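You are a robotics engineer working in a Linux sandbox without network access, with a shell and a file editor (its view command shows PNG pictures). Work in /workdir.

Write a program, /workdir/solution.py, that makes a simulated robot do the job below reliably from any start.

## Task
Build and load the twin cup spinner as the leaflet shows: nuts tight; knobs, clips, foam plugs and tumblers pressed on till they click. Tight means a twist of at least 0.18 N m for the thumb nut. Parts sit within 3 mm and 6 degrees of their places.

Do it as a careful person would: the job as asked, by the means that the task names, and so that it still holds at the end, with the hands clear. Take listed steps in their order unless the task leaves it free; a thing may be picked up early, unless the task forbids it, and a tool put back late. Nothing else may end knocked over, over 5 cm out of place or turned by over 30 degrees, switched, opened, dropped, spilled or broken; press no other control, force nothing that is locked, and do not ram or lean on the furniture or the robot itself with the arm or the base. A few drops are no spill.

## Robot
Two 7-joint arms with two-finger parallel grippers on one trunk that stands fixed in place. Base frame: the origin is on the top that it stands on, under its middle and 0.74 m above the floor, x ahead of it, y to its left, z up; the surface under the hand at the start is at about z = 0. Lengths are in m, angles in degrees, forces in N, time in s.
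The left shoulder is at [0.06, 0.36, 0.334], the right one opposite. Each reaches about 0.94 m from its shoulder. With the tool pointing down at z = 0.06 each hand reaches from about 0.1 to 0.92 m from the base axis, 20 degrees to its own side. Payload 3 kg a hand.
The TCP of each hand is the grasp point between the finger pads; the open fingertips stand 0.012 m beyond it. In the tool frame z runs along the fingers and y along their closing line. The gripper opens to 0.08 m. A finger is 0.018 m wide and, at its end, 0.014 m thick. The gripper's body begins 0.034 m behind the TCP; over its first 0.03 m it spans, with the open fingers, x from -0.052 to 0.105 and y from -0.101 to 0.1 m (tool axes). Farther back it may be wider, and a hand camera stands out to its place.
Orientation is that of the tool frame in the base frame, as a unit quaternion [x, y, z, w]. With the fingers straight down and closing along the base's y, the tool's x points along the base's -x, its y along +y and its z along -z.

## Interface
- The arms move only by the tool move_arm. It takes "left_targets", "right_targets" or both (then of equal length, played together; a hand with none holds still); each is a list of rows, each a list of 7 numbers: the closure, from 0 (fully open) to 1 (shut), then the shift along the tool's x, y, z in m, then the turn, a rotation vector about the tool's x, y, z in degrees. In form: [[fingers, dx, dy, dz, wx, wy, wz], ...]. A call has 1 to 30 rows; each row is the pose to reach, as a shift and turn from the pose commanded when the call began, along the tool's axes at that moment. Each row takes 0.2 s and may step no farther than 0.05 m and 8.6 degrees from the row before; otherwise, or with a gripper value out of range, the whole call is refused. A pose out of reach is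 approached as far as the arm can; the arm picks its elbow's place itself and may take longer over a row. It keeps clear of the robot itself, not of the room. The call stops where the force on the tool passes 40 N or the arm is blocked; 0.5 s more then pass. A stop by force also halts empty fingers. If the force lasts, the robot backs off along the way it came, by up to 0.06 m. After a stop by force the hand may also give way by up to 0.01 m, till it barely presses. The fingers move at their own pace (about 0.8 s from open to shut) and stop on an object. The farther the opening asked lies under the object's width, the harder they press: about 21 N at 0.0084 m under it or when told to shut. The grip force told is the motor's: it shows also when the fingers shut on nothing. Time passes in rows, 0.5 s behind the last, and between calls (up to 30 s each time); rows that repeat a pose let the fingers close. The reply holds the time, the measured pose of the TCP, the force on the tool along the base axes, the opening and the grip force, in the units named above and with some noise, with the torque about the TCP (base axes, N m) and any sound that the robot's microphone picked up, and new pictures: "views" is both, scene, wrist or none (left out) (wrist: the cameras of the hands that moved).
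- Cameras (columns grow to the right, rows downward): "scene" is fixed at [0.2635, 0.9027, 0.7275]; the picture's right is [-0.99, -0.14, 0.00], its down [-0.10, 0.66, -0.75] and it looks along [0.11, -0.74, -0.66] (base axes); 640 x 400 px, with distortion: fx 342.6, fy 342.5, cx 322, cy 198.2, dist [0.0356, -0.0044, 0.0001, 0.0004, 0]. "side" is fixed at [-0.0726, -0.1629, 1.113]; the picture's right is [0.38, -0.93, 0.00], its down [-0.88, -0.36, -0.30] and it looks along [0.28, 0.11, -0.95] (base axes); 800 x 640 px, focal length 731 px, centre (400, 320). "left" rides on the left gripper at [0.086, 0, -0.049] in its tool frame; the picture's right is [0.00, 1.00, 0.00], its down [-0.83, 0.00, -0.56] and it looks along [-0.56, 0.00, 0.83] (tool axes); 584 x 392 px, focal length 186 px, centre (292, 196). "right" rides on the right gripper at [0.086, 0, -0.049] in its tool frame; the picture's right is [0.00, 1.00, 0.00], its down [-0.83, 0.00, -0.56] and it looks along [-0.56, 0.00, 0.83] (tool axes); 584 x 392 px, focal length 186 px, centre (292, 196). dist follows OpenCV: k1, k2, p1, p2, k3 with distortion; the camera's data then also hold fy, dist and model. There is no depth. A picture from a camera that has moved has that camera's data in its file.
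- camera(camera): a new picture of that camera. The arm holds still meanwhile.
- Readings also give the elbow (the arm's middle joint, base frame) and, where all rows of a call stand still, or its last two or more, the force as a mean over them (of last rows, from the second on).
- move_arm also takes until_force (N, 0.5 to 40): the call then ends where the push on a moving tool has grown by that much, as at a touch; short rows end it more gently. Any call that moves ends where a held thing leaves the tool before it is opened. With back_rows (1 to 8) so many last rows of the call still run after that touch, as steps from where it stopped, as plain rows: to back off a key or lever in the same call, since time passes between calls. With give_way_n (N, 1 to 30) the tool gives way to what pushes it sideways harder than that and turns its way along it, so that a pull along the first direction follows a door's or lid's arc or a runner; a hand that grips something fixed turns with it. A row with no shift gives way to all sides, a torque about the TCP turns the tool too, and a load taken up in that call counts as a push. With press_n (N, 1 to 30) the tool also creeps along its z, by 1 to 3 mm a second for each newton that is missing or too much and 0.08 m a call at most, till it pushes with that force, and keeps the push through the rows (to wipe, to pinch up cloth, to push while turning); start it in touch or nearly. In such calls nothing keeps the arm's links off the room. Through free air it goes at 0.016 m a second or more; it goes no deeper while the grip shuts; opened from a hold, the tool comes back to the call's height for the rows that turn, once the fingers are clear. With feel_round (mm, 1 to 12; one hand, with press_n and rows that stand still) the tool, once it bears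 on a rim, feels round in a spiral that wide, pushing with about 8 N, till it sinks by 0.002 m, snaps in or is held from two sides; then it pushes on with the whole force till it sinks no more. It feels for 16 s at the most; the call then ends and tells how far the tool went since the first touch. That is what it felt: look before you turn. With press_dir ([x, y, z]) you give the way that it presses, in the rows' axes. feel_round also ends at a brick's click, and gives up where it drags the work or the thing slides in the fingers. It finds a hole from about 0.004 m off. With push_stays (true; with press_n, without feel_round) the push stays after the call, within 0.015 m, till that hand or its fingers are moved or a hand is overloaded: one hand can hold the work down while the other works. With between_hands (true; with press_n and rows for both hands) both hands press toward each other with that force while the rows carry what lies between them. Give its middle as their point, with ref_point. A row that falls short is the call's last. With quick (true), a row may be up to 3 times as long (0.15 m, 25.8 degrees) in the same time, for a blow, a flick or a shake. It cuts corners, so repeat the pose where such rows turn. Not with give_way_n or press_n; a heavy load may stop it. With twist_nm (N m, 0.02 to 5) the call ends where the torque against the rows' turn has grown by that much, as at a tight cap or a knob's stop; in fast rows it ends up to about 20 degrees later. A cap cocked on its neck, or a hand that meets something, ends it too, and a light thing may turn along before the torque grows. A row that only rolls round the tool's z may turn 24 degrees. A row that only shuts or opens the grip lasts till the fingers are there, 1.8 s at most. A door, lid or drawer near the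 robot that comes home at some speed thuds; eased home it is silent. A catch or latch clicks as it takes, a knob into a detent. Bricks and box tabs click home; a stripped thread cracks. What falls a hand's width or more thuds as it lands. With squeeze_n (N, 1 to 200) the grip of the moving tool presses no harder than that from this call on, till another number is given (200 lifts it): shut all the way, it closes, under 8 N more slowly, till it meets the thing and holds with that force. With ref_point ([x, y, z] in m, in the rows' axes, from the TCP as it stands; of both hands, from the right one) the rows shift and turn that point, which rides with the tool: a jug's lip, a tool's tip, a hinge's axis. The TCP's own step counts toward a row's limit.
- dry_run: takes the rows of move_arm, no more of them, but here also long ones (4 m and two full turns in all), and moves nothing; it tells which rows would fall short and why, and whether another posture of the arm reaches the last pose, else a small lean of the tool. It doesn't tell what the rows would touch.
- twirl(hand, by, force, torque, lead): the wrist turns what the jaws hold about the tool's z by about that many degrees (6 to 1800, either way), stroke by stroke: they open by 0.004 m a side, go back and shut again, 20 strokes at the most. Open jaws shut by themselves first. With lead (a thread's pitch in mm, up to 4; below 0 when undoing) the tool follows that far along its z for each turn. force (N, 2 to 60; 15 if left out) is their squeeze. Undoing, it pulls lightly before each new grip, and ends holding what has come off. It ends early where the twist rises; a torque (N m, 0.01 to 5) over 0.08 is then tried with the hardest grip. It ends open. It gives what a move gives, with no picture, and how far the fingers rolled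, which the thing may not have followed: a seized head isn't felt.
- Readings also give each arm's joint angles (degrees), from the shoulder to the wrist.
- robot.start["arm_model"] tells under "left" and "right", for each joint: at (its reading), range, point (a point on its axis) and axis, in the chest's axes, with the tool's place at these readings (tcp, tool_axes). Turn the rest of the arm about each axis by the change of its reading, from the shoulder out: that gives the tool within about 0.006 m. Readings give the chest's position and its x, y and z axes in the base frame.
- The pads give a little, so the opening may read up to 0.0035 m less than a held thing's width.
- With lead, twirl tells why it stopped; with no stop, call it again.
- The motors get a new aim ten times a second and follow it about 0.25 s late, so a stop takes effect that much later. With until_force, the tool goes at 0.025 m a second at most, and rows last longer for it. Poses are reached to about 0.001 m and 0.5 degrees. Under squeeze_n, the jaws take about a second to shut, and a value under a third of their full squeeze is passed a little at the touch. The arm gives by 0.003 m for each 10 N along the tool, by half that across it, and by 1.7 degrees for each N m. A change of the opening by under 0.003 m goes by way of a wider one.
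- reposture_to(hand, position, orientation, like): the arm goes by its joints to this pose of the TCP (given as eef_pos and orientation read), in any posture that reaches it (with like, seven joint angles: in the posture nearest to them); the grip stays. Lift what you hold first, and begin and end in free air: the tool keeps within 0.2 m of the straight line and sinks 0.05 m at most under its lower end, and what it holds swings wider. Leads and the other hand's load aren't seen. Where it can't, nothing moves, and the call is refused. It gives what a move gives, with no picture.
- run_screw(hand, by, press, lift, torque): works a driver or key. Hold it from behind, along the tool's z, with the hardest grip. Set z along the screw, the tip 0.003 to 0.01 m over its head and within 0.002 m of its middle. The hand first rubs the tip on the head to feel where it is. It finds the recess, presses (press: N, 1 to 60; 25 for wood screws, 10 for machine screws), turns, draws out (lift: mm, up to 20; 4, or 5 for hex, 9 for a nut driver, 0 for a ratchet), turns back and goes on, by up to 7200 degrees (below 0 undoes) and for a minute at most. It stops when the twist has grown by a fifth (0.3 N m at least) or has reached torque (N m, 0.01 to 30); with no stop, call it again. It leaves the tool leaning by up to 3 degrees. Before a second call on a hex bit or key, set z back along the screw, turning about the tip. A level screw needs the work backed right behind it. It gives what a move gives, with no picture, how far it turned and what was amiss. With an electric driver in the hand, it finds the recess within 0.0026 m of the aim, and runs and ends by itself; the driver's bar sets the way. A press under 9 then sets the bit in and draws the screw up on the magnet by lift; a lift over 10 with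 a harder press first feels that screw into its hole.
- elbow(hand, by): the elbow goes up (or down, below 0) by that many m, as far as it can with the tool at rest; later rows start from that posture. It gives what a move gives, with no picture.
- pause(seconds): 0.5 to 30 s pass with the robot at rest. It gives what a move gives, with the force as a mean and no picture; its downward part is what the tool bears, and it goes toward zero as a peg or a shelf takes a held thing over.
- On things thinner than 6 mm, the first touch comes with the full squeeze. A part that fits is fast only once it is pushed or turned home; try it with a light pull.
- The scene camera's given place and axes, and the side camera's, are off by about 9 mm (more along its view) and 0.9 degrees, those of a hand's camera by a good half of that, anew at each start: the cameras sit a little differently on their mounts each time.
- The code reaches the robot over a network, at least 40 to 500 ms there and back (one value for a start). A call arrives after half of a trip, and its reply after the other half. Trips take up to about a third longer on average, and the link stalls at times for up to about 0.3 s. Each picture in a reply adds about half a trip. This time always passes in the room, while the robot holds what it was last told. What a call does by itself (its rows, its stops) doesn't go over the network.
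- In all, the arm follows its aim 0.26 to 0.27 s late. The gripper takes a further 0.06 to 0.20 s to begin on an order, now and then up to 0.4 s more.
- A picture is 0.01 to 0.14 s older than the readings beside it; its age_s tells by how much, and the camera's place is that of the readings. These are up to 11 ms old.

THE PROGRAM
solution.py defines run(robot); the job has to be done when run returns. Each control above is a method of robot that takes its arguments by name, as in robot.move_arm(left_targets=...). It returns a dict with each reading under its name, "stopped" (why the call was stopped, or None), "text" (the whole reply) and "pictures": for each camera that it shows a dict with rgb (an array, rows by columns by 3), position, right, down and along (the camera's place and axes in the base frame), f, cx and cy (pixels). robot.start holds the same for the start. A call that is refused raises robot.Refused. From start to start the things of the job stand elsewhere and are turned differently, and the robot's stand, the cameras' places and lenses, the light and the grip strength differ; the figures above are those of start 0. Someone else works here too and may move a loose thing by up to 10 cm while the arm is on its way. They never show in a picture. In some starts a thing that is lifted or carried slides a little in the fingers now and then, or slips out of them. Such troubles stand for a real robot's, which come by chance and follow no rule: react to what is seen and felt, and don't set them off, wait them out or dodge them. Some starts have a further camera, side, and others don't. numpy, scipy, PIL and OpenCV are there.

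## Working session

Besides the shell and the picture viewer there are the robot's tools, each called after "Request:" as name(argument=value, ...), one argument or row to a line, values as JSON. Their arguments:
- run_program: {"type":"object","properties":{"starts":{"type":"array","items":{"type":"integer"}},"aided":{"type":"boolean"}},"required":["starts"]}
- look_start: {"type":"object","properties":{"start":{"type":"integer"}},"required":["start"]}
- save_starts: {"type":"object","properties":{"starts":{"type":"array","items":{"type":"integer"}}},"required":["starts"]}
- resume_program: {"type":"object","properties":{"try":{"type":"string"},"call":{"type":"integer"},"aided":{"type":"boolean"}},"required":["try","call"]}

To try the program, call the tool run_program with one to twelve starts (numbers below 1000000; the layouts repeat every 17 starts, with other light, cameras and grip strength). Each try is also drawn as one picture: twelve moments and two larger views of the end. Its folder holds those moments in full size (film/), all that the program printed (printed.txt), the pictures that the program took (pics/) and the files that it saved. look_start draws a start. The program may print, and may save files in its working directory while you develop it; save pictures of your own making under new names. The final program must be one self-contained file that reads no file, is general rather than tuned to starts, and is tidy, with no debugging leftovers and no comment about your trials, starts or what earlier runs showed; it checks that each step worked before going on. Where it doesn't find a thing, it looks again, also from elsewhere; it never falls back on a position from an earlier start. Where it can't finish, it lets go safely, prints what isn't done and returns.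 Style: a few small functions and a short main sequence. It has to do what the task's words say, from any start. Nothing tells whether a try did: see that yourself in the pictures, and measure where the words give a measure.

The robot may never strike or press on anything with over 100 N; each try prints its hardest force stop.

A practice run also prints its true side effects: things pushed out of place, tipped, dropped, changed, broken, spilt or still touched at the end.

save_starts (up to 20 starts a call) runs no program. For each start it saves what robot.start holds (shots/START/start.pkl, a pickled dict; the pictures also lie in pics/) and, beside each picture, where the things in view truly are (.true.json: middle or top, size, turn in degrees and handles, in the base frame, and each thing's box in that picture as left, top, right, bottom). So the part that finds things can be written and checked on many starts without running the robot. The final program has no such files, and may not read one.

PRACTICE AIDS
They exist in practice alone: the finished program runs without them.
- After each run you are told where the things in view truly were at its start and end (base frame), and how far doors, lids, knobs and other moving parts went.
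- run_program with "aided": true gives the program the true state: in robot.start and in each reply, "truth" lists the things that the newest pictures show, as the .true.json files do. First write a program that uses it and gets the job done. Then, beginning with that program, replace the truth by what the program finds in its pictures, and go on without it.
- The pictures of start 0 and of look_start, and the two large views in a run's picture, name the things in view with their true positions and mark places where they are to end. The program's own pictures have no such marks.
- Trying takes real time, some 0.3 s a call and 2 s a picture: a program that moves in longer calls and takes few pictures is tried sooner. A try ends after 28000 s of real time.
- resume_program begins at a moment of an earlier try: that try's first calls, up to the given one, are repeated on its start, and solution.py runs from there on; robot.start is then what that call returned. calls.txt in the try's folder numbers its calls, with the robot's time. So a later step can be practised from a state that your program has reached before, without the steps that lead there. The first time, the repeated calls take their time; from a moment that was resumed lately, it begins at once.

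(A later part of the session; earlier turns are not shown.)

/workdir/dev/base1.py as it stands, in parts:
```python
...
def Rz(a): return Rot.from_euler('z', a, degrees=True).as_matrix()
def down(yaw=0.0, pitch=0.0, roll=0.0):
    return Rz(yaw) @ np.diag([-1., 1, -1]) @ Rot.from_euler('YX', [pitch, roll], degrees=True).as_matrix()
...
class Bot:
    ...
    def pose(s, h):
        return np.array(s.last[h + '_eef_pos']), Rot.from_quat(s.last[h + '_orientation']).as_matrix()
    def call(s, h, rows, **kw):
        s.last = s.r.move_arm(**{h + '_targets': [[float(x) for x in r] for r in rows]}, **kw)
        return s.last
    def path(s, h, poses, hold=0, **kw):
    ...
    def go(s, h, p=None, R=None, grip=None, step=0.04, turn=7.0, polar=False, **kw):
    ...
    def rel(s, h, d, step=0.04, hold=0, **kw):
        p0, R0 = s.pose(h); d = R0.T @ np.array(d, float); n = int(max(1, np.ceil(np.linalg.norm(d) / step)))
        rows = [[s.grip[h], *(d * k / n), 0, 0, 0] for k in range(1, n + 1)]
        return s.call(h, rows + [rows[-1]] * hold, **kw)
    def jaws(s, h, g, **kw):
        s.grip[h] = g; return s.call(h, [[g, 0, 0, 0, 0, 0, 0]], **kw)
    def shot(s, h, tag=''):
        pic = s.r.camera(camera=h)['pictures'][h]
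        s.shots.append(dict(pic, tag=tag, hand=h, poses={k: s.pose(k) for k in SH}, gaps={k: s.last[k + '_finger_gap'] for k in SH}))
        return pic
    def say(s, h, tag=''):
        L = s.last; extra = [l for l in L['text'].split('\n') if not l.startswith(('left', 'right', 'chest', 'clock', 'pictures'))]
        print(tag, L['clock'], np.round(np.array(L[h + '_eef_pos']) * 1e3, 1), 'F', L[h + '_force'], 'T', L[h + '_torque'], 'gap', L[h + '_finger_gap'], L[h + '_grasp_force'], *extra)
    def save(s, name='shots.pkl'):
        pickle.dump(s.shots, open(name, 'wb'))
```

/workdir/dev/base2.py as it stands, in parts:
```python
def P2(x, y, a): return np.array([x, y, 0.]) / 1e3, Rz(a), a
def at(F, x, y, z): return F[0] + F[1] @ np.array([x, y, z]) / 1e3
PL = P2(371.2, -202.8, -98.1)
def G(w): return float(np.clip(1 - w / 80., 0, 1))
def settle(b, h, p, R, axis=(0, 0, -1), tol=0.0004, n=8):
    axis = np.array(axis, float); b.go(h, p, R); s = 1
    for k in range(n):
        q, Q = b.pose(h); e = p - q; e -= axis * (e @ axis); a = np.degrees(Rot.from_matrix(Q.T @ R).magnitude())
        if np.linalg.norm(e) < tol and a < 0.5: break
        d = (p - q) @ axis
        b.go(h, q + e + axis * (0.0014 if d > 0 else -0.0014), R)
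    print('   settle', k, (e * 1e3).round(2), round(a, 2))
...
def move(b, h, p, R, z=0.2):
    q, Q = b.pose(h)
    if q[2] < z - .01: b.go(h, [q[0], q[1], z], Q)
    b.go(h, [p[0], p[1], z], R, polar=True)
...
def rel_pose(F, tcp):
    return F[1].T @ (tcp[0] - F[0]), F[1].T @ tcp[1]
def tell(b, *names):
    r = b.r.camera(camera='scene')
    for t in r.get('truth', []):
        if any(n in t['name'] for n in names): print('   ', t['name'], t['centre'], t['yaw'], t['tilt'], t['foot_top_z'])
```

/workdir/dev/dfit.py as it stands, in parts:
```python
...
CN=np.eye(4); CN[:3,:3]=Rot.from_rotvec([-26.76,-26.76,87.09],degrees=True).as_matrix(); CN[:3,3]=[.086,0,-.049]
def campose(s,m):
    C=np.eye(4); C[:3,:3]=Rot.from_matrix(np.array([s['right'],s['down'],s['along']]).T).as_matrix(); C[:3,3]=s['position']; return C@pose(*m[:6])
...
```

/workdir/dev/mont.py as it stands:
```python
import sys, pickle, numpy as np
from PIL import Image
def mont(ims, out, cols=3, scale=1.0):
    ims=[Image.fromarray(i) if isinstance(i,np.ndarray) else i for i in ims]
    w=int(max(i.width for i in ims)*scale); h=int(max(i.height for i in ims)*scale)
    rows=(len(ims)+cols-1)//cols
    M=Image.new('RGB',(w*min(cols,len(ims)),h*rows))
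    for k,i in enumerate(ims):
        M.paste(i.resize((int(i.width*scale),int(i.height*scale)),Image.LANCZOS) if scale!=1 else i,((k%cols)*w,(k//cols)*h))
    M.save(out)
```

Request:
run_program(
  starts=[3],
  aided=true,
)

```text
start 3: the program ran to its end; ended at 67 s after 59 calls; force stops 1, the hardest at 40 N; side effects: twin bridge is still touched; picture: runs/010_start3/film.png
truly, at the start (base frame, m): spinner base plate middle [0.371, -0.203, 0.01], turned -98.0 degrees; support bridge middle [0.277, 0.191, 0.021], turned -91.0 degrees; spinner motor middle [0.185, 0.054, 0.048], turned -109.0 degrees; bearing saddle middle [0.45, 0.175, 0.015], turned -90.0 degrees; drip tray middle [0.262, -0.502, 0.008], turned -96.0 degrees; pink collar arm middle [0.478, -0.553, 0.027], turned 159.0 degrees; spinner motor middle [0.329, 0.082, 0.048], turned -91.0 degrees; bearing saddle middle [0.56, 0.145, 0.015], turned -79.0 degrees; drip tray middle [0.356, -0.533, 0.008], turned -94.0 degrees; green collar arm middle [0.532, -0.573, 0.027], turned -21.0 degrees; speed knob middle [0.422, 0.027, 0.009], turned -87.0 degrees; keeper clip middle [0.478, 0.044, 0.027], turned -84.0 degrees; pink foam plug middle [0.208, -0.621, 0.064], turned -111.0 degrees; black skinny tumbler middle [0.318, -0.725, 0.065], turned -101.0 degrees; speed knob middle [0.413, 0.068, 0.009], turned -106.0 degrees; keeper clip middle [0.475, 0.094, 0.027], turned -84.0 degrees
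truly, at the end (base frame, m): spinner base plate middle [0.371, -0.203, 0.01], turned -98.0 degrees; support bridge middle [0.277, 0.191, 0.021], turned -91.0 degrees; spinner motor middle [0.329, -0.072, 0.055], turned -98.0 degrees; bearing saddle middle [0.45, 0.175, 0.015], turned -90.0 degrees; drip tray middle [0.262, -0.502, 0.008], turned -96.0 degrees; pink collar arm middle [0.478, -0.553, 0.027], turned 159.0 degrees; spinner motor middle [0.449, -0.088, 0.055], turned -98.0 degrees; bearing saddle middle [0.56, 0.145, 0.015], turned -79.0 degrees; drip tray middle [0.356, -0.533, 0.008], turned -94.0 degrees; green collar arm middle [0.532, -0.573, 0.027], turned -21.0 degrees; speed knob middle [0.422, 0.027, 0.009], turned -87.0 degrees; keeper clip middle [0.478, 0.044, 0.027], turned -84.0 degrees; pink foam plug middle [0.208, -0.621, 0.064], turned -111.0 degrees; black skinny tumbler middle [0.318, -0.725, 0.065], turned -101.0 degrees; speed knob middle [0.413, 0.068, 0.009], turned -106.0 degrees; keeper clip middle [0.475, 0.094, 0.027], turned -84.0 degrees
   settle 4 [0.08 0.3  0.  ] 0.34
grip 12.3 [328.4  67.6  69.6] F [0.5, 0.7, 1.0] T [-0.02, 0.02, 0.0] gap 0.0479 29.5
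carry 15.7 [ 447.9 -101.1  199.5] F [0.0, 1.8, -3.2] T [-0.02, -0.06, 0.0] gap 0.0479 30.1
   settle 3 [ 0.08 -0.38  0.  ] 0.14
goal [ 446.2810274  -102.67874822   75.6       ]
press 23.6 [ 446.7 -102.8   76.7] F [-1.1, 0.9, 2.7] T [0.02, 0.0, -0.03] gap 0.0479 29.4
press 25.3 [ 446.7 -103.    76.7] F [-2.2, 2.4, 7.4] T [0.04, 0.02, 0.0] gap 0.0479 29.8
open 26.9 [ 446.5 -102.8   76.7] F [0.0, -0.6, -0.9] T [-0.03, -0.02, 0.0] gap 0.065 0.1
    spinner base plate [0.371, -0.203, 0.01] -98.0 0 [0.0, 0.02]
    spinner motor [0.185, 0.054, 0.048] -109.0 0 [0.0, 0.096]
    spinner motor [0.449, -0.088, 0.055] -98.0 0 [0.007, 0.103]
   settle 3 [0.24 0.16 0.  ] 0.17
grip 38.7 [180.1  40.7  70.4] F [-0.7, 0.5, 1.4] T [0.03, 0.12, 0.02] gap 0.048 30.1
carry 42.4 [326.5 -80.1 198.1] F [-0.2, -0.4, -3.3] T [0.03, -0.03, 0.02] gap 0.048 30.0
   settle 7 [0.27 0.03 0.  ] 0.33
goal [326.973705   -85.56961108  76.4       ]
press 53.7 [327.2 -86.3  77.6] F [-1.1, 0.4, 3.0] T [0.04, -0.12, 0.03] gap 0.048 29.6
press 55.3 [327.1 -86.3  77.6] F [1.3, 0.5, 5.6] T [0.02, -0.08, -0.01] gap 0.048 30.0
open 56.7 [327.1 -86.1  77.6] F [-0.1, -0.5, -0.5] T [-0.01, 0.0, -0.02] gap 0.0648 0.1
    spinner base plate [0.371, -0.203, 0.01] -98.0 0 [0.0, 0.02]
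    spinner motor [0.329, -0.072, 0.055] -98.0 0 [0.007, 0.103]
    spinner motor [0.449, -0.088, 0.055] -98.0 0 [0.007, 0.103]
stopped left stopped in row 2 (left hand): the force on the tool passed its limit at 40 N (the readings are from after the stop); the commanded pose is now the measured one
   settle 0 [ 0.  -0.2  0. ] 0.27
grip 67.0 [276.6 191.   15.7] F [0.0, 0.7, 1.0] T [-0.01, 0.03, -0.06] gap 0.0232 30.0 stops so far: 1, the hardest at 40 N
```

```bash
cd /workdir; tail -12 runs/010_start3/calls.txt | cut -c1-400; ls runs/010_start3/film runs/010_start3/pics; python3 - <<'E'
import sys; sys.path.insert(0,'dev')
import pickle
from mont import mont
S=pickle.load(open('runs/010_start3/shots.pkl','rb'))
mont([s['rgb'][::-1,::-1] for s in S],'v/f.png',3)
E
```

```text
48 53.7 s camera
49 55.3 s move_arm
50 56.7 s move_arm
51 57.7 s move_arm
52 57.8 s camera
53 57.8 s camera
54 59.0 s move_arm
55 62.4 s move_arm
56 63.8 s move_arm
57 65.1 s move_arm
58 65.9 s move_arm
59 67.0 s move_arm
runs/010_start3/film:
00_0s.png
01_6s.png
02_12s.png
03_18s.png
04_24s.png
05_28s.png
06_40s.png
07_46s.png
08_54s.png
09_58s.png
10_64s.png
11_67s.png

runs/010_start3/pics:
000_left.json
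000_left.png
000_right.json
000_right.png
000_scene.json
000_scene.png
000_side.json
000_side.png
021_left.json
021_left.png
024_left.json
024_left.png
028_left.json
028_left.png
029_scene.json
029_scene.png
053_left.json
053_left.png
056_left.json
056_left.png
060_left.json
060_left.png
061_scene.json
061_scene.png
```

View /workdir/runs/010_start3/film.png

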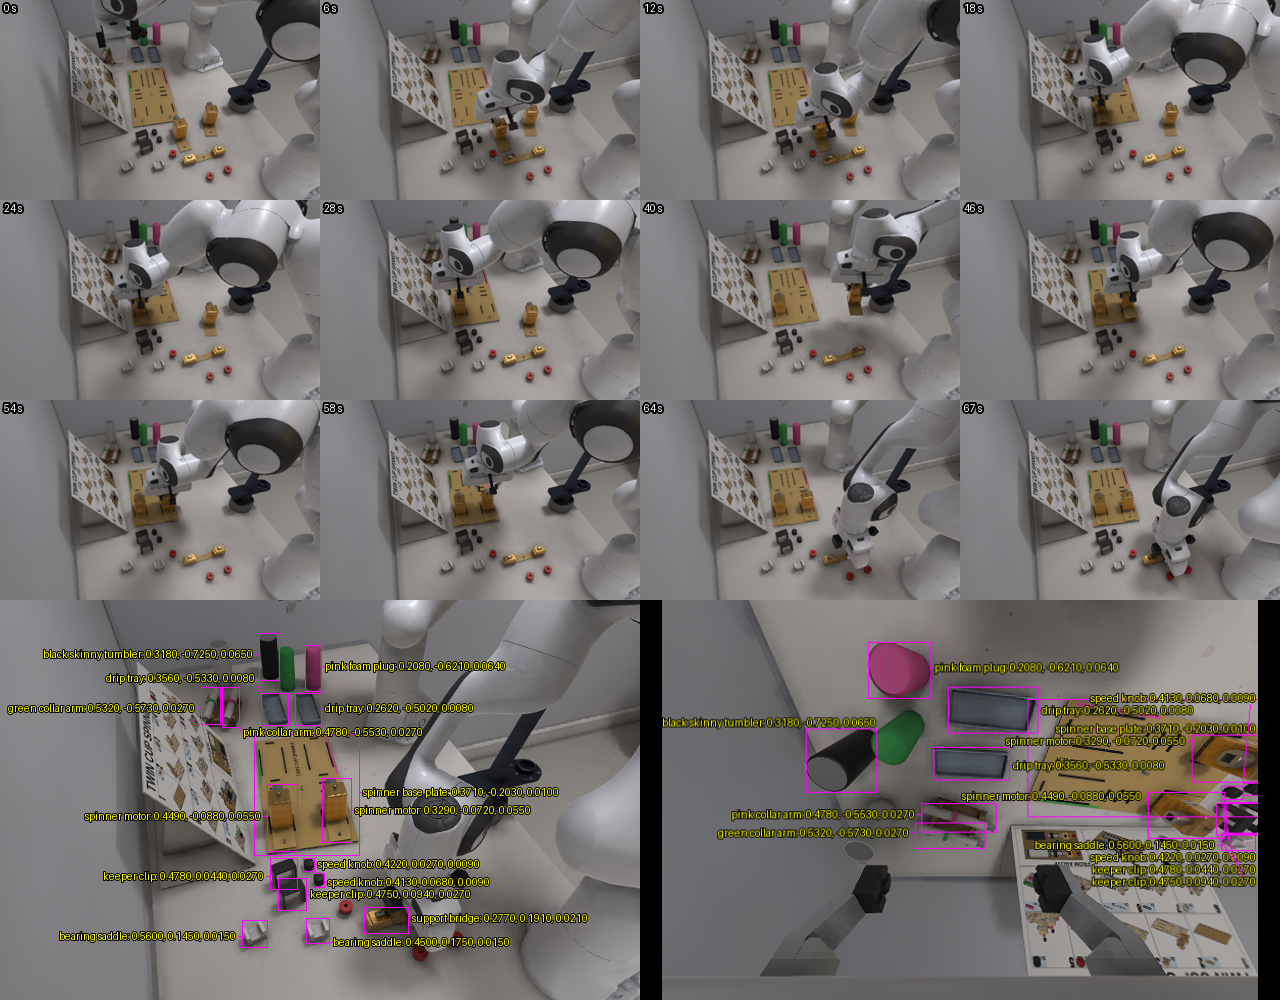

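View /workdir/v/f.png

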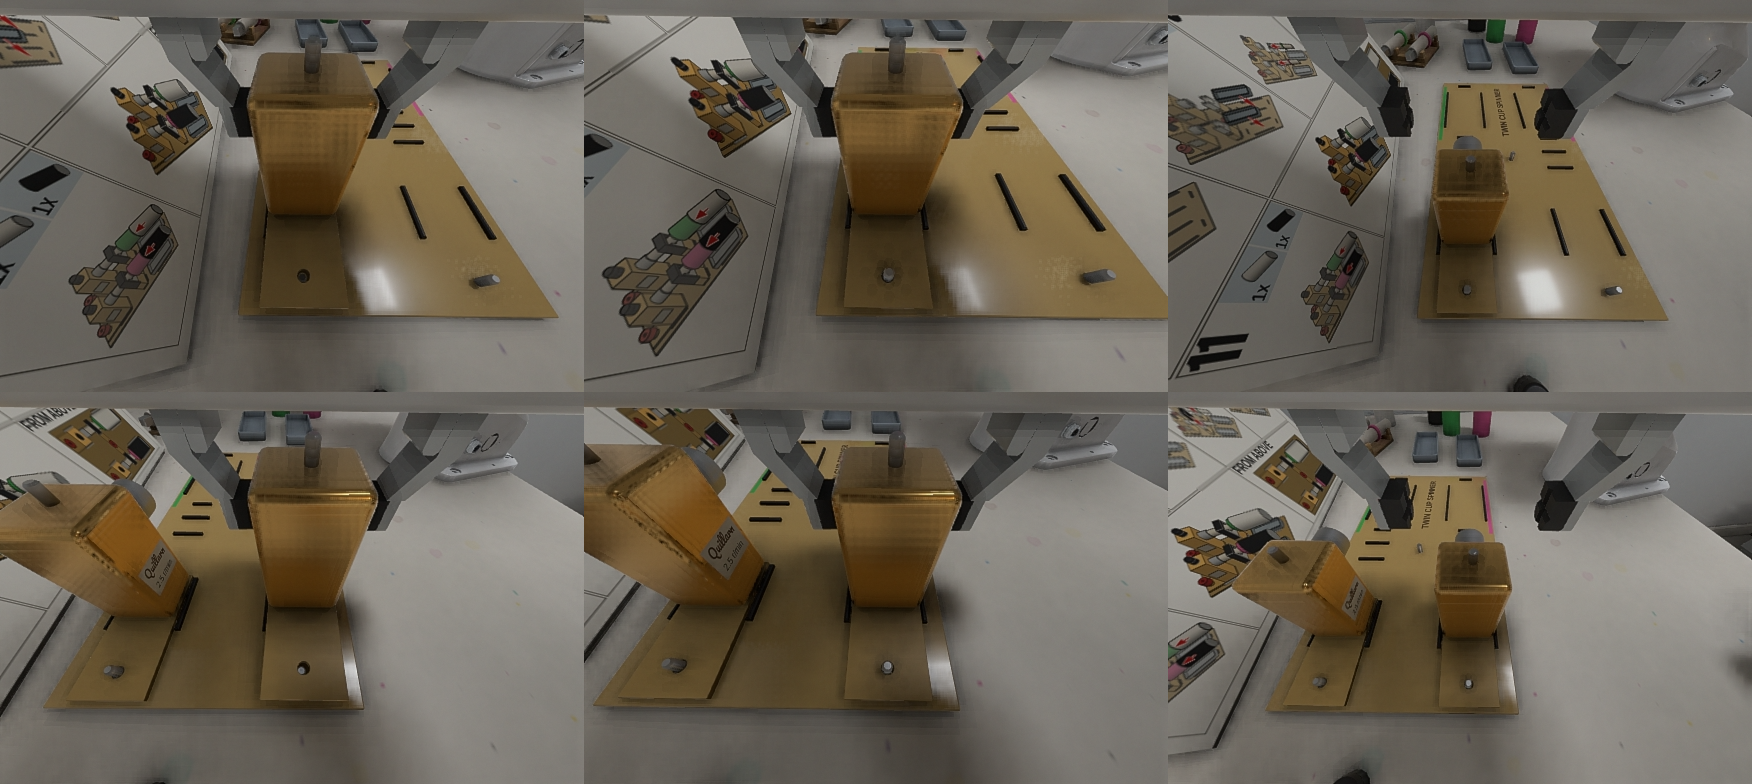

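```bash
cd /workdir
cat >> dev/base2.py <<'E'
def push(b, h, f, d=(0, 0, -1), n=10, tag='push', **kw):
    b.call(h, [[b.grip[h], 0, 0, 0, 0, 0, 0]] * n, press_n=f, press_dir=[float(x) for x in b.pose(h)[1].T @ np.array(d, float)], **kw); b.say(h, tag)
def pick(b, h, p, R, open_w, z=0.2, up=0.03, **kw):
    b.grip[h] = G(open_w); move(b, h, p, R, z); b.go(h, p + [0, 0, up], R); b.go(h, p + [0, 0, .008], R); settle(b, h, p, R)
    b.jaws(h, 1., **kw); b.say(h, 'grip'); return b.pose(h)
def carry(b, h, M, tcp, T, over, z=0.2):
    d, Q = rel_pose(M, tcp); p, R = T[0] + T[1] @ d, T[1] @ Q
    move(b, h, p, R, z); b.say(h, 'carry'); b.go(h, p + [0, 0, over + .008], R); settle(b, h, p + [0, 0, over], R); print('goal', p * 1e3); return p, R
E
cat dev/base1.py dev/base2.py > solution.py; cat >> solution.py <<'E'

def run(robot):
    b = Bot(robot); h = 'left'
    M = P2(276.6, 190.7, -90.56)
    tcp = pick(b, h, at(M, 0, 60, 22), down(M[2], 35), 62, up=0.04)
    carry(b, h, M, tcp, (at(PL, -15, 0, 7), PL[1]), .017); b.shot(h, 'bridge')
    push(b, h, 5, n=15); b.shot(h, 'bridge'); push(b, h, 10, n=5)
    b.jaws(h, G(62)); b.say(h, 'open'); b.rel(h, [0, 0, .06]); b.shot(h, 'bridge'); tell(b, 'bridge', 'plate')
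    M = P2(384.4, 145.9, -90)
    tcp = pick(b, h, at(M, 0, 0, 17), down(-90, 0), 40, up=0.04); b.shot(h, 'nut')
    b.jaws(h, G(40)); b.rel(h, [0, 0, .04])
    b.save()
E
```

```text
(no output)
```

Request:
resume_program(
  try="010_start3",
  call=53,
  aided=true,
)

```text
start 3: the program ran to its end; ended at 105 s after 43 calls; force stops 0; side effects: none; picture: runs/011_start3/film.png
truly, at the start (base frame, m): spinner base plate middle [0.371, -0.203, 0.01], turned -98.0 degrees; support bridge middle [0.277, 0.191, 0.021], turned -91.0 degrees; spinner motor middle [0.185, 0.054, 0.048], turned -109.0 degrees; bearing saddle middle [0.45, 0.175, 0.015], turned -90.0 degrees; drip tray middle [0.262, -0.502, 0.008], turned -96.0 degrees; pink collar arm middle [0.478, -0.553, 0.027], turned 159.0 degrees; spinner motor middle [0.329, 0.082, 0.048], turned -91.0 degrees; bearing saddle middle [0.56, 0.145, 0.015], turned -79.0 degrees; drip tray middle [0.356, -0.533, 0.008], turned -94.0 degrees; green collar arm middle [0.532, -0.573, 0.027], turned -21.0 degrees; speed knob middle [0.422, 0.027, 0.009], turned -87.0 degrees; keeper clip middle [0.478, 0.044, 0.027], turned -84.0 degrees; pink foam plug middle [0.208, -0.621, 0.064], turned -111.0 degrees; black skinny tumbler middle [0.318, -0.725, 0.065], turned -101.0 degrees; speed knob middle [0.413, 0.068, 0.009], turned -106.0 degrees; keeper clip middle [0.475, 0.094, 0.027], turned -84.0 degrees
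truly, at the end (base frame, m): spinner base plate middle [0.371, -0.203, 0.01], turned -98.0 degrees; support bridge middle [0.373, -0.188, 0.028], turned -98.0 degrees; spinner motor middle [0.329, -0.071, 0.055], turned -98.0 degrees; bearing saddle middle [0.45, 0.175, 0.015], turned -90.0 degrees; drip tray middle [0.262, -0.502, 0.008], turned -96.0 degrees; pink collar arm middle [0.478, -0.553, 0.027], turned 159.0 degrees; spinner motor middle [0.449, -0.088, 0.055], turned -98.0 degrees; bearing saddle middle [0.56, 0.145, 0.015], turned -79.0 degrees; drip tray middle [0.356, -0.533, 0.008], turned -94.0 degrees; green collar arm middle [0.532, -0.573, 0.027], turned -21.0 degrees; speed knob middle [0.422, 0.027, 0.009], turned -87.0 degrees; keeper clip middle [0.478, 0.044, 0.027], turned -84.0 degrees; pink foam plug middle [0.208, -0.621, 0.064], turned -111.0 degrees; black skinny tumbler middle [0.318, -0.725, 0.065], turned -101.0 degrees; speed knob middle [0.413, 0.068, 0.009], turned -106.0 degrees; keeper clip middle [0.475, 0.094, 0.027], turned -84.0 degrees
   settle 5 [ 0.2  -0.29  0.  ] 0.5
grip 70.8 [336.5 190.3  22.8] F [0.0, -0.2, -0.2] T [0.02, -0.12, 0.03] gap 0.0458 30.3
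carry 75.8 [ 432.3 -191.7  201.8] F [-0.1, -0.1, -2.0] T [-0.03, -0.11, -0.01] gap 0.0458 30.2
   settle 7 [-0.36  0.19  0.  ] 0.44
goal [ 432.64310552 -196.20616387   29.8       ]
push 88.1 [ 432.  -195.7   29.3] F [2.9, 0.6, 1.5] T [-0.05, -0.08, -0.01] gap 0.0458 30.1
push 89.8 [ 432.  -195.9   29.3] F [0.5, 2.1, 6.4] T [-0.08, -0.06, 0.0] gap 0.0458 30.2
open 91.6 [ 432.  -196.    29.3] F [0.1, 0.5, 0.3] T [0.01, 0.02, 0.05] gap 0.0617 0.0
    spinner base plate [0.371, -0.203, 0.01] -98.0 0 [0.0, 0.02]
    support bridge [0.373, -0.188, 0.028] -98.0 0 [0.007, 0.049]
   settle 3 [-0.1  0.2  0. ] 0.41
grip 103.6 [384.6 145.8  19. ] F [-0.6, -0.2, -0.7] T [0.0, 0.02, 0.0] gap 0.0253 29.9
```

```bash
cd /workdir; cat >> dev/base2.py <<'E'
def spin(b, h, c, a, grip=None, dz=0., step=8., hold=0, **kw):
    """turn the hand by a degrees about the vertical through c"""
    p0, R0 = b.pose(h); n = int(np.ceil(abs(a) / step))
    if grip is not None: b.grip[h] = grip
    return b.path(h, [(c + Rz(a * k / n) @ (p0 - c) + [0, 0, dz * k / n], Rz(a * k / n) @ R0) for k in range(1, n + 1)], hold=hold, **kw)
E
cat dev/base1.py dev/base2.py > solution.py; cat >> solution.py <<'E'

def run(robot):
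    b = Bot(robot)
    move(b, 'left', [0.35, 0.5], down(0), 0.25)
    h = 'right'
    M = P2(384.6, 145.8, 0)
    b.go(h, [0.35, -0.3, 0.3], down(0)); b.go(h, [0.35, -0.1, 0.3], down(90)); 
    tcp = pick(b, h, at(M, 0, 0, 17), down(180, 40), 40, up=0.04); b.shot(h, 'nut')
    p, R = carry(b, h, M, tcp, (at(PL, -170, -60, 10), Rz(-98.1 + 180 - 180 + 20)), .013); b.shot(h, 'nut')
    push(b, h, 3, n=10); b.shot(h, 'nut'); push(b, h, 6, n=5)
    c = at(PL, -170, -60, 0)
    for k in range(8):
        spin(b, h, c, -40, press_n=4, press_dir=[float(x) for x in b.pose(h)[1].T @ [0, 0, -1.]]); b.say(h, 'turn')
        if k in (0, 3, 7): b.shot(h, 'nut')
        b.jaws(h, G(34)); z = b.pose(h)[0][2]
        b.go(h, [p[0], p[1], z], R); b.jaws(h, 1.); b.say(h, 'regrip')
    b.save()
E
```

```text
(no output)
```

Request:
resume_program(
  try="011_start3",
  call=96,
)

```text
start 3: the program ran to its end; ended at 193 s after 69 calls; force stops 0; side effects: twin base is still touched; picture: runs/012_start3/film.png
truly, at the start (base frame, m): spinner base plate middle [0.371, -0.203, 0.01], turned -98.0 degrees; support bridge middle [0.277, 0.191, 0.021], turned -91.0 degrees; spinner motor middle [0.185, 0.054, 0.048], turned -109.0 degrees; bearing saddle middle [0.45, 0.175, 0.015], turned -90.0 degrees; drip tray middle [0.262, -0.502, 0.008], turned -96.0 degrees; pink collar arm middle [0.478, -0.553, 0.027], turned 159.0 degrees; spinner motor middle [0.329, 0.082, 0.048], turned -91.0 degrees; bearing saddle middle [0.56, 0.145, 0.015], turned -79.0 degrees; drip tray middle [0.356, -0.533, 0.008], turned -94.0 degrees; green collar arm middle [0.532, -0.573, 0.027], turned -21.0 degrees; speed knob middle [0.422, 0.027, 0.009], turned -87.0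 degrees; keeper clip middle [0.478, 0.044, 0.027], turned -84.0 degrees; pink foam plug middle [0.208, -0.621, 0.064], turned -111.0 degrees; black skinny tumbler middle [0.318, -0.725, 0.065], turned -101.0 degrees; speed knob middle [0.413, 0.068, 0.009], turned -106.0 degrees; keeper clip middle [0.475, 0.094, 0.027], turned -84.0 degrees
truly, at the end (base frame, m): spinner base plate middle [0.371, -0.203, 0.01], turned -98.0 degrees; support bridge middle [0.372, -0.187, 0.028], turned -98.0 degrees; spinner motor middle [0.329, -0.071, 0.055], turned -98.0 degrees; bearing saddle middle [0.45, 0.175, 0.015], turned -90.0 degrees; drip tray middle [0.262, -0.502, 0.008], turned -96.0 degrees; pink collar arm middle [0.478, -0.553, 0.027], turned 159.0 degrees; spinner motor middle [0.448, -0.087, 0.055], turned -98.0 degrees; bearing saddle middle [0.56, 0.145, 0.015], turned -79.0 degrees; drip tray middle [0.356, -0.533, 0.008], turned -94.0 degrees; green collar arm middle [0.532, -0.573, 0.027], turned -21.0 degrees; speed knob middle [0.422, 0.027, 0.009], turned -87.0 degrees; keeper clip middle [0.478, 0.044, 0.027], turned -84.0 degrees; pink foam plug middle [0.208, -0.621, 0.064], turned -111.0 degrees; black skinny tumbler middle [0.318, -0.725, 0.065], turned -101.0 degrees; speed knob middle [0.413, 0.068, 0.009], turned -106.0 degrees; keeper clip middle [0.475, 0.094, 0.027], turned -84.0 degrees
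   settle 7 [-1.1 -0.4  0. ] 0.34
grip 128.2 [384.1 145.5  20. ] F [0.5, 1.2, 0.4] T [-0.02, 0.01, 0.0] gap 0.0 22.9
carry 132.9 [335.9 -27.1 202.5] F [-0.1, -0.2, -0.1] T [0.02, 0.03, 0.04] gap 0.0 23.0
   settle 7 [0.26 0.69 0.  ] 0.45
goal [335.35513518 -25.61451103  30.        ]
push 144.2 [335.5 -25.   35.2] F [-0.5, -1.1, 4.6] T [-0.04, 0.01, -0.01] gap 0.0 23.4
push 146.0 [335.5 -25.   35.2] F [-1.2, -2.3, 7.1] T [-0.07, 0.03, -0.02] gap 0.0 23.8
turn 147.5 [336.4 -24.7  35.2] F [-0.8, -0.7, 4.0] T [-0.02, -0.03, -0.03] gap 0.0 23.0
regrip 152.2 [335.8 -25.5  33.9] F [1.4, 0.1, -0.1] T [-0.02, -0.05, 0.0] gap 0.0051 30.1
stopped right stopped in row 5 (right hand): the held thing left the tool; the commanded pose is now the measured one
turn 153.6 [335.6 -28.4  33.9] F [0.3, -0.6, 0.6] T [0.04, 0.04, -0.04] gap 0.0003 23.9 stopped in row 5 (right hand): the held thing left the tool; the commanded pose is now the measured one
regrip 157.3 [334.8 -24.5  35.1] F [0.1, 0.6, 3.0] T [-0.01, 0.02, 0.04] gap 0.0002 23.6
turn 158.9 [336.4 -24.7  35. ] F [-0.5, 2.0, 3.8] T [0.03, 0.02, -0.02] gap 0.0002 23.8
regrip 163.0 [335.6 -25.1  33.7] F [-0.9, -0.7, 0.1] T [0.01, -0.02, 0.01] gap 0.0053 30.0
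turn 164.6 [336.1 -25.1  33. ] F [-0.5, -1.2, 3.4] T [-0.04, -0.01, 0.01] gap 0.0053 30.0
regrip 168.7 [335.5 -25.3  31.4] F [2.2, 1.8, 0.3] T [-0.01, -0.01, 0.03] gap 0.0052 29.7
turn 170.3 [335.9 -25.1  31.3] F [2.0, 0.0, 6.2] T [0.02, 0.0, 0.02] gap 0.0052 30.4
regrip 174.8 [335.5 -27.1  30.4] F [4.5, -0.1, 0.4] T [0.04, -0.03, -0.04] gap 0.0056 30.2
turn 176.4 [335.2 -26.1  30.3] F [2.0, -0.3, 4.7] T [-0.01, -0.03, 0.02] gap 0.0056 29.7
regrip 180.9 [334.8 -25.9  29.4] F [3.3, -0.2, 0.0] T [-0.01, 0.01, -0.1] gap 0.0053 29.8
turn 182.5 [335.1 -25.6  29.2] F [3.0, -1.1, 4.3] T [-0.04, -0.03, -0.05] gap 0.0053 29.6
regrip 187.1 [334.3 -25.1  28.5] F [1.9, 0.1, 0.5] T [0.01, 0.01, -0.02] gap 0.0054 29.6
turn 188.6 [335.6 -24.8  28.2] F [0.9, -0.9, 3.5] T [0.01, 0.06, 0.05] gap 0.0054 29.9
regrip 193.1 [334.4 -25.4  27.5] F [-1.3, -0.2, 0.8] T [0.01, 0.07, -0.05] gap 0.0052 30.3
```

```bash
cd /workdir; cat > dev/shots.py <<'E'
import sys; sys.path.insert(0,'/workdir/dev')
import pickle, glob, numpy as np
from mont import mont
d=glob.glob('/workdir/runs/%s*'%sys.argv[1])[0]
S=pickle.load(open(d+'/shots.pkl','rb'))
ids=eval(sys.argv[2]) if len(sys.argv)>2 else range(len(S))
mont([(255*(S[i]['rgb'][::-1,::-1]/255.)**.75).astype('u1') for i in ids],'/workdir/v/f.png',3)
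E
python3 dev/shots.py 012; python3 dev/shots.py 011; cp v/f.png v/g.png; python3 dev/shots.py 012
```

```text
(no output)
```

View /workdir/v/f.png

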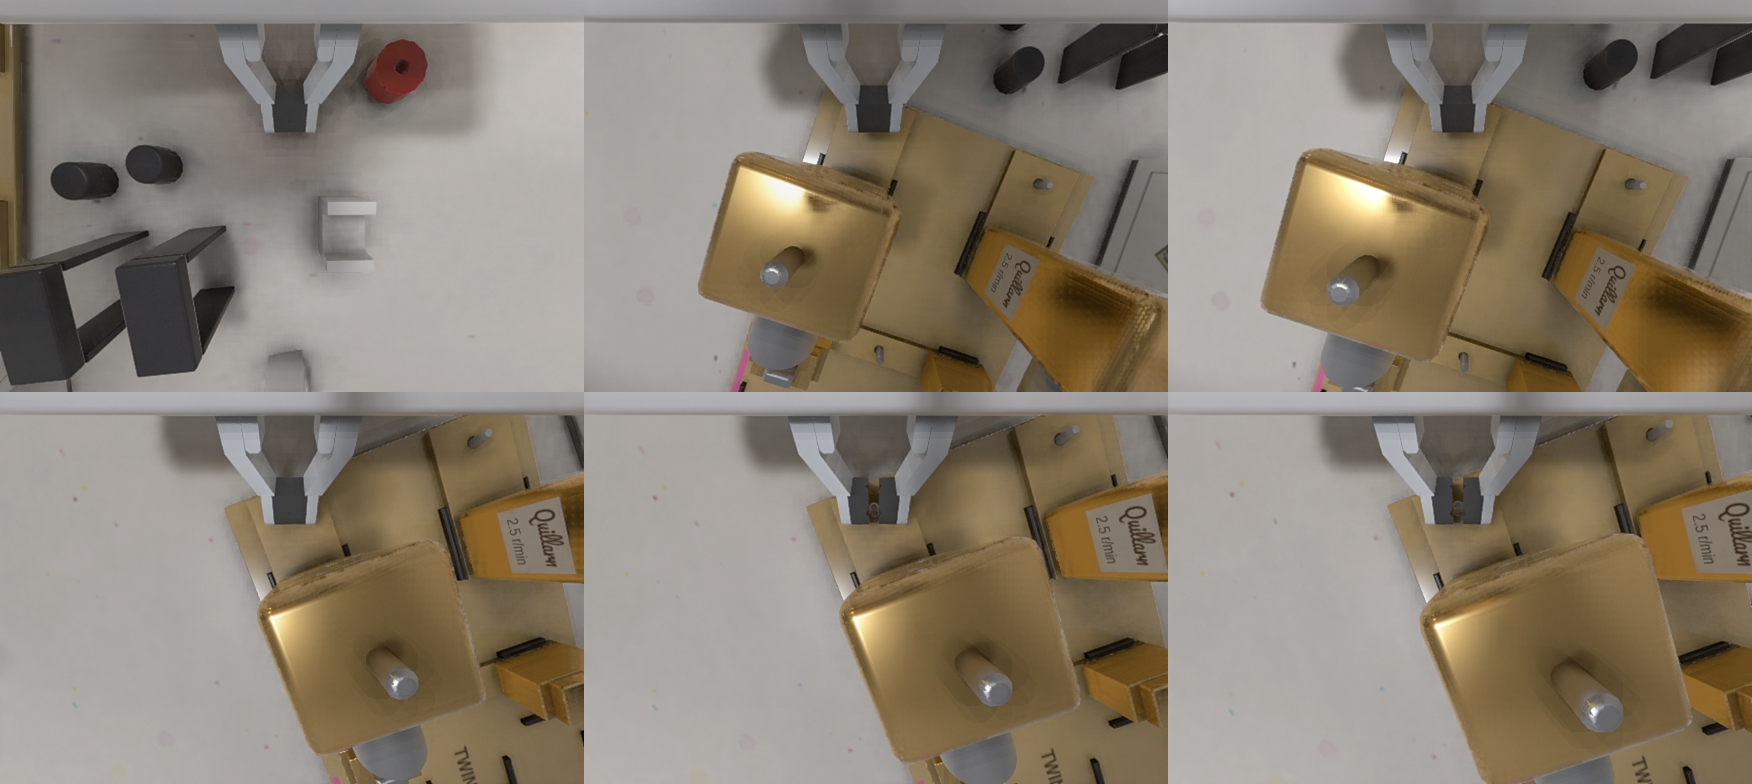

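View /workdir/v/g.png

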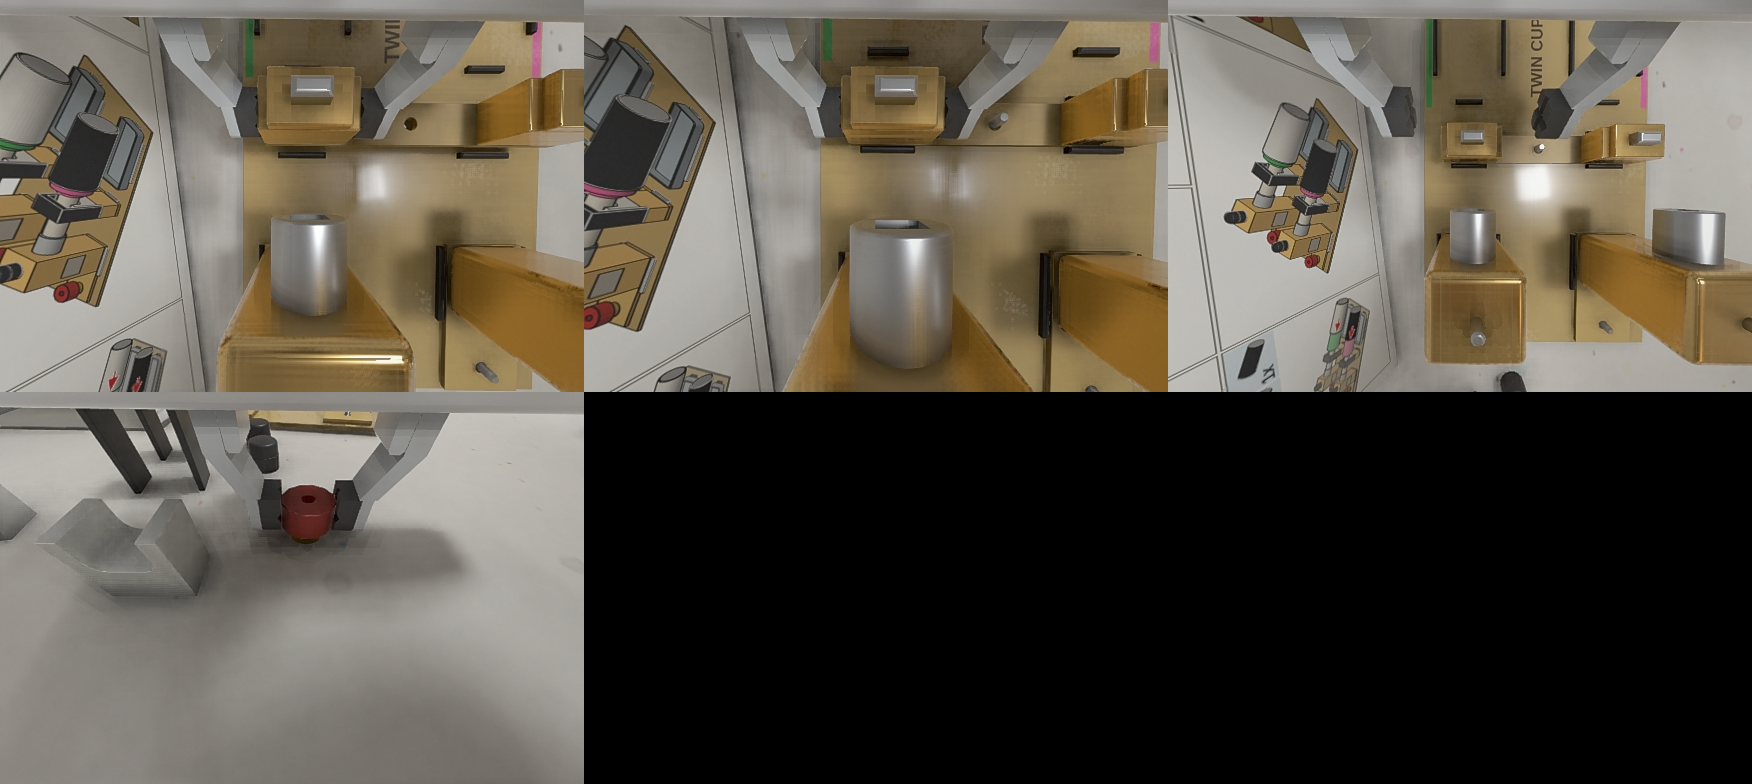

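```bash
cd /workdir; cat > /tmp/a.py <<'E'
import sys; sys.path.insert(0,'dev')
import pickle, numpy as np, cv2
from dfit import *
from m_parts import *
S=pickle.load(open('runs/012_start3/shots.pkl','rb'))
for s in S:
    p,R=s['poses'][s['hand']]; s['position']=p+R@CN[:3,3]
par=pickle.load(open('dev/par3r.pkl','rb')); par.update(nr0=9.5,nh0=6,nr=12.8,nh=18.5,nb=3.3)
mR=[par['R%d'%i] for i in range(6)]
def back(s,u,v,z):
    C=campose(s,mR); d=C[:3,:3]@np.r_[(np.array([583-u,391-v])-[s['cx']-.5,s['cy']-.5])/s['f'],1]; return (C[:3,3]+d*(z-C[2,3])/d[2])*1e3
s=S[0]; s['gap']=0; par['nx'],par['ny']=back(s,402,66,.0185)[:2]; print(par['nx'],par['ny'])
run(par,['nx','ny'],[(s,'R',nut,lambda p,s:pose(p['nx'],p['ny'],0,0,0,0))],Ls=(4,3,2))
E
python3 /tmp/a.py; sed -n '95,125p' runs/012_start3/calls.txt
```

```text
365.1609341409095 202.05965908173982
n 70 med 0.456 nx=365.58 ny=201.75
95 103.3 s move_arm
96 104.0 s move_arm
97 105.8 s move_arm
98 109.0 s move_arm
99 111.0 s move_arm
100 114.1 s move_arm
101 117.7 s move_arm
102 119.3 s move_arm
103 120.0 s move_arm
104 120.8 s move_arm
105 121.6 s move_arm
106 122.3 s move_arm
107 123.1 s move_arm
108 123.9 s move_arm
109 124.7 s move_arm
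110 125.5 s move_arm
111 126.2 s move_arm
112 127.0 s move_arm
113 128.2 s move_arm
114 128.3 s camera
115 129.9 s move_arm
116 132.9 s move_arm
117 134.5 s move_arm
118 135.3 s move_arm
119 136.1 s move_arm
120 136.8 s move_arm
121 137.6 s move_arm
122 138.4 s move_arm
123 139.2 s move_arm
124 139.9 s move_arm
125 140.7 s move_arm
```

```bash
cd /workdir; cat >> dev/base2.py <<'E'
def settle(b, h, p, R, axis=(0, 0, -1), tol=0.0004, n=8):
    axis = np.array(axis, float); b.go(h, p, R); log = []
    for k in range(n):
        q, Q = b.pose(h); e = p - q; log.append((e * 1e3).round(1).tolist()); e -= axis * (e @ axis); a = np.degrees(Rot.from_matrix(Q.T @ R).magnitude())
        if np.linalg.norm(e) < tol and a < 0.5: break
        d = (p - q) @ axis
        b.go(h, q + e + axis * (0.0014 if d > 0 else -0.0014), R)
    print('   settle', log, round(a, 2))
E
cat dev/base1.py dev/base2.py > solution.py; cat >> solution.py <<'E'

def run(robot):
    b = Bot(robot)
    h = 'right'
    M = P2(365.6, 201.8, 0)
    b.rel(h, [0, 0, .06])
    tcp = pick(b, h, at(M, 0, 0, 17), down(150, 40), 40, z=0.08, up=0.04); b.shot(h, 'nut')
    if b.last[h + '_finger_gap'] < .02: return b.save()
    p, R = carry(b, h, M, tcp, (at(PL, -170, -60, 10), Rz(-98.1 + 180 - 150 + 20)), .013); b.shot(h, 'nut')
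    push(b, h, 3, n=10); b.shot(h, 'nut'); push(b, h, 6, n=5)
    c = at(PL, -170, -60, 0)
    for k in range(12):
        spin(b, h, c, -50, press_n=4, press_dir=[float(x) for x in b.pose(h)[1].T @ [0, 0, -1.]]); b.say(h, 'turn')
        if k in (0, 3, 11): b.shot(h, 'nut')
        b.jaws(h, G(34)); z = b.pose(h)[0][2]
        spin(b, h, c, 50); b.go(h, [p[0], p[1], z], R); b.jaws(h, 1.); b.say(h, 'regrip')
    b.save()
E
```

```text
(no output)
```

Request:
resume_program(
  try="012_start3",
  call=114,
)

```text
start 3: the program ran to its end; ended at 244 s after 92 calls; force stops 0; side effects: twin nut1 is still touched; picture: runs/013_start3/film.png
truly, at the start (base frame, m): spinner base plate middle [0.371, -0.203, 0.01], turned -98.0 degrees; support bridge middle [0.277, 0.191, 0.021], turned -91.0 degrees; spinner motor middle [0.185, 0.054, 0.048], turned -109.0 degrees; bearing saddle middle [0.45, 0.175, 0.015], turned -90.0 degrees; drip tray middle [0.262, -0.502, 0.008], turned -96.0 degrees; pink collar arm middle [0.478, -0.553, 0.027], turned 159.0 degrees; spinner motor middle [0.329, 0.082, 0.048], turned -91.0 degrees; bearing saddle middle [0.56, 0.145, 0.015], turned -79.0 degrees; drip tray middle [0.356, -0.533, 0.008], turned -94.0 degrees; green collar arm middle [0.532, -0.573, 0.027], turned -21.0 degrees; speed knob middle [0.422, 0.027, 0.009], turned -87.0 degrees; keeper clip middle [0.478, 0.044, 0.027], turned -84.0 degrees; pink foam plug middle [0.208, -0.621, 0.064], turned -111.0 degrees; black skinny tumbler middle [0.318, -0.725, 0.065], turned -101.0 degrees; speed knob middle [0.413, 0.068, 0.009], turned -106.0 degrees; keeper clip middle [0.475, 0.094, 0.027], turned -84.0 degrees
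truly, at the end (base frame, m): spinner base plate middle [0.371, -0.203, 0.01], turned -98.0 degrees; support bridge middle [0.372, -0.188, 0.028], turned -98.0 degrees; spinner motor middle [0.329, -0.071, 0.055], turned -98.0 degrees; bearing saddle middle [0.45, 0.175, 0.015], turned -90.0 degrees; drip tray middle [0.262, -0.502, 0.008], turned -96.0 degrees; pink collar arm middle [0.478, -0.553, 0.027], turned 159.0 degrees; spinner motor middle [0.448, -0.088, 0.055], turned -98.0 degrees; bearing saddle middle [0.56, 0.145, 0.015], turned -79.0 degrees; drip tray middle [0.356, -0.533, 0.008], turned -94.0 degrees; green collar arm middle [0.532, -0.573, 0.027], turned -21.0 degrees; speed knob middle [0.422, 0.027, 0.009], turned -87.0 degrees; keeper clip middle [0.478, 0.044, 0.027], turned -84.0 degrees; pink foam plug middle [0.208, -0.621, 0.064], turned -111.0 degrees; black skinny tumbler middle [0.318, -0.725, 0.065], turned -101.0 degrees; speed knob middle [0.413, 0.068, 0.009], turned -106.0 degrees; keeper clip middle [0.475, 0.094, 0.027], turned -84.0 degrees
[0.8, 0.8, 2.0], [-1.3, 0.6, 0.5], [0.4, -1.2, -0.4], [0.5, 0.1, 2.1], [-0.0, -0.8, 1.2], [0.3, 0.5, -0.8], [-0.0, 0.1, 0.3]] 0.06
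goal [336.06276255 -26.83770328  26.6       ]
push 153.9 [335.7 -26.4  33.3] F [-0.9, -0.6, 4.0] T [0.01, -0.01, -0.04] gap 0.0253 30.2
push 155.6 [335.7 -26.4  33.3] F [-0.9, -1.9, 7.7] T [0.02, 0.06, -0.04] gap 0.0253 30.2
turn 157.6 [335.3 -26.3  33.1] F [-0.8, -1.2, 4.3] T [-0.02, 0.01, 0.04] gap 0.0253 30.2
regrip 162.9 [335.6 -26.6  32.7] F [-3.7, -0.8, 0.3] T [-0.02, 0.09, 0.01] gap 0.0243 29.7
turn 164.8 [335.1 -26.4  32.6] F [-4.7, -2.3, 4.1] T [0.0, 0.01, 0.01] gap 0.0243 29.5
regrip 170.2 [335.6 -27.5  33.1] F [0.0, 0.2, 0.0] T [0.01, 0.03, 0.01] gap 0.0253 30.1
turn 172.1 [334.6 -27.3  32.8] F [-2.3, -3.5, 4.8] T [-0.01, -0.01, 0.0] gap 0.0253 30.3
regrip 177.5 [335.9 -28.6  31.7] F [-2.0, -0.9, 1.0] T [-0.01, 0.03, 0.0] gap 0.0251 29.8
turn 179.5 [334.  -27.7  31.5] F [-2.7, -2.3, 3.8] T [0.03, -0.03, 0.01] gap 0.0251 30.3
regrip 184.7 [335.8 -27.7  30.8] F [0.0, -0.4, 0.8] T [-0.01, -0.01, -0.01] gap 0.025 29.8
turn 186.7 [334.7 -27.3  30.4] F [-0.4, -0.9, 3.3] T [-0.01, -0.01, 0.02] gap 0.025 30.3
regrip 191.6 [335.8 -27.1  28.3] F [-1.7, -0.7, 0.0] T [-0.01, -0.02, 0.02] gap 0.0256 29.4
turn 193.6 [335.1 -26.7  28.2] F [-2.0, -0.2, 5.5] T [-0.03, 0.03, -0.02] gap 0.0256 29.5
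regrip 199.3 [335.6 -26.8  28.7] F [-3.1, -1.1, 0.4] T [0.0, -0.02, 0.01] gap 0.0245 30.2
turn 201.3 [334.8 -26.9  28.6] F [-3.9, -1.6, 4.9] T [0.07, 0.0, 0.02] gap 0.0245 30.1
regrip 206.9 [335.6 -26.7  28.1] F [0.3, 0.8, 0.8] T [-0.03, 0.06, -0.01] gap 0.0255 29.8
turn 208.9 [335.1 -26.6  27.9] F [0.0, -1.7, 3.2] T [0.05, 0.02, 0.01] gap 0.0252 30.0
regrip 213.8 [335.8 -26.9  27.8] F [0.4, 0.1, 0.2] T [0.05, -0.01, 0.02] gap 0.0252 30.3
turn 215.8 [334.9 -26.9  27.9] F [-2.1, -3.3, 4.2] T [-0.01, -0.05, 0.05] gap 0.0252 30.5
regrip 220.9 [335.7 -27.   28.4] F [-3.5, -1.0, 0.8] T [-0.04, 0.05, 0.01] gap 0.025 29.4
turn 222.9 [335.  -26.8  28.3] F [-5.0, -2.4, 6.5] T [0.02, -0.05, 0.02] gap 0.025 30.0
regrip 228.4 [335.6 -26.   28.4] F [-0.6, -0.4, 0.5] T [0.01, 0.02, -0.01] gap 0.0253 30.1
turn 230.4 [335.4 -26.   28.2] F [-2.8, -0.4, 4.0] T [0.01, 0.03, -0.01] gap 0.0253 30.4
regrip 235.7 [335.8 -27.7  29.1] F [-0.6, -0.5, -0.5] T [0.01, -0.02, -0.03] gap 0.0249 29.5
turn 237.7 [334.4 -27.1  28.7] F [-3.5, -2.6, 3.8] T [0.03, 0.0, 0.0] gap 0.0248 29.7
regrip 243.5 [335.8 -27.1  29.3] F [-3.7, -1.8, 1.6] T [0.02, 0.02, 0.0] gap 0.0251 29.9
```

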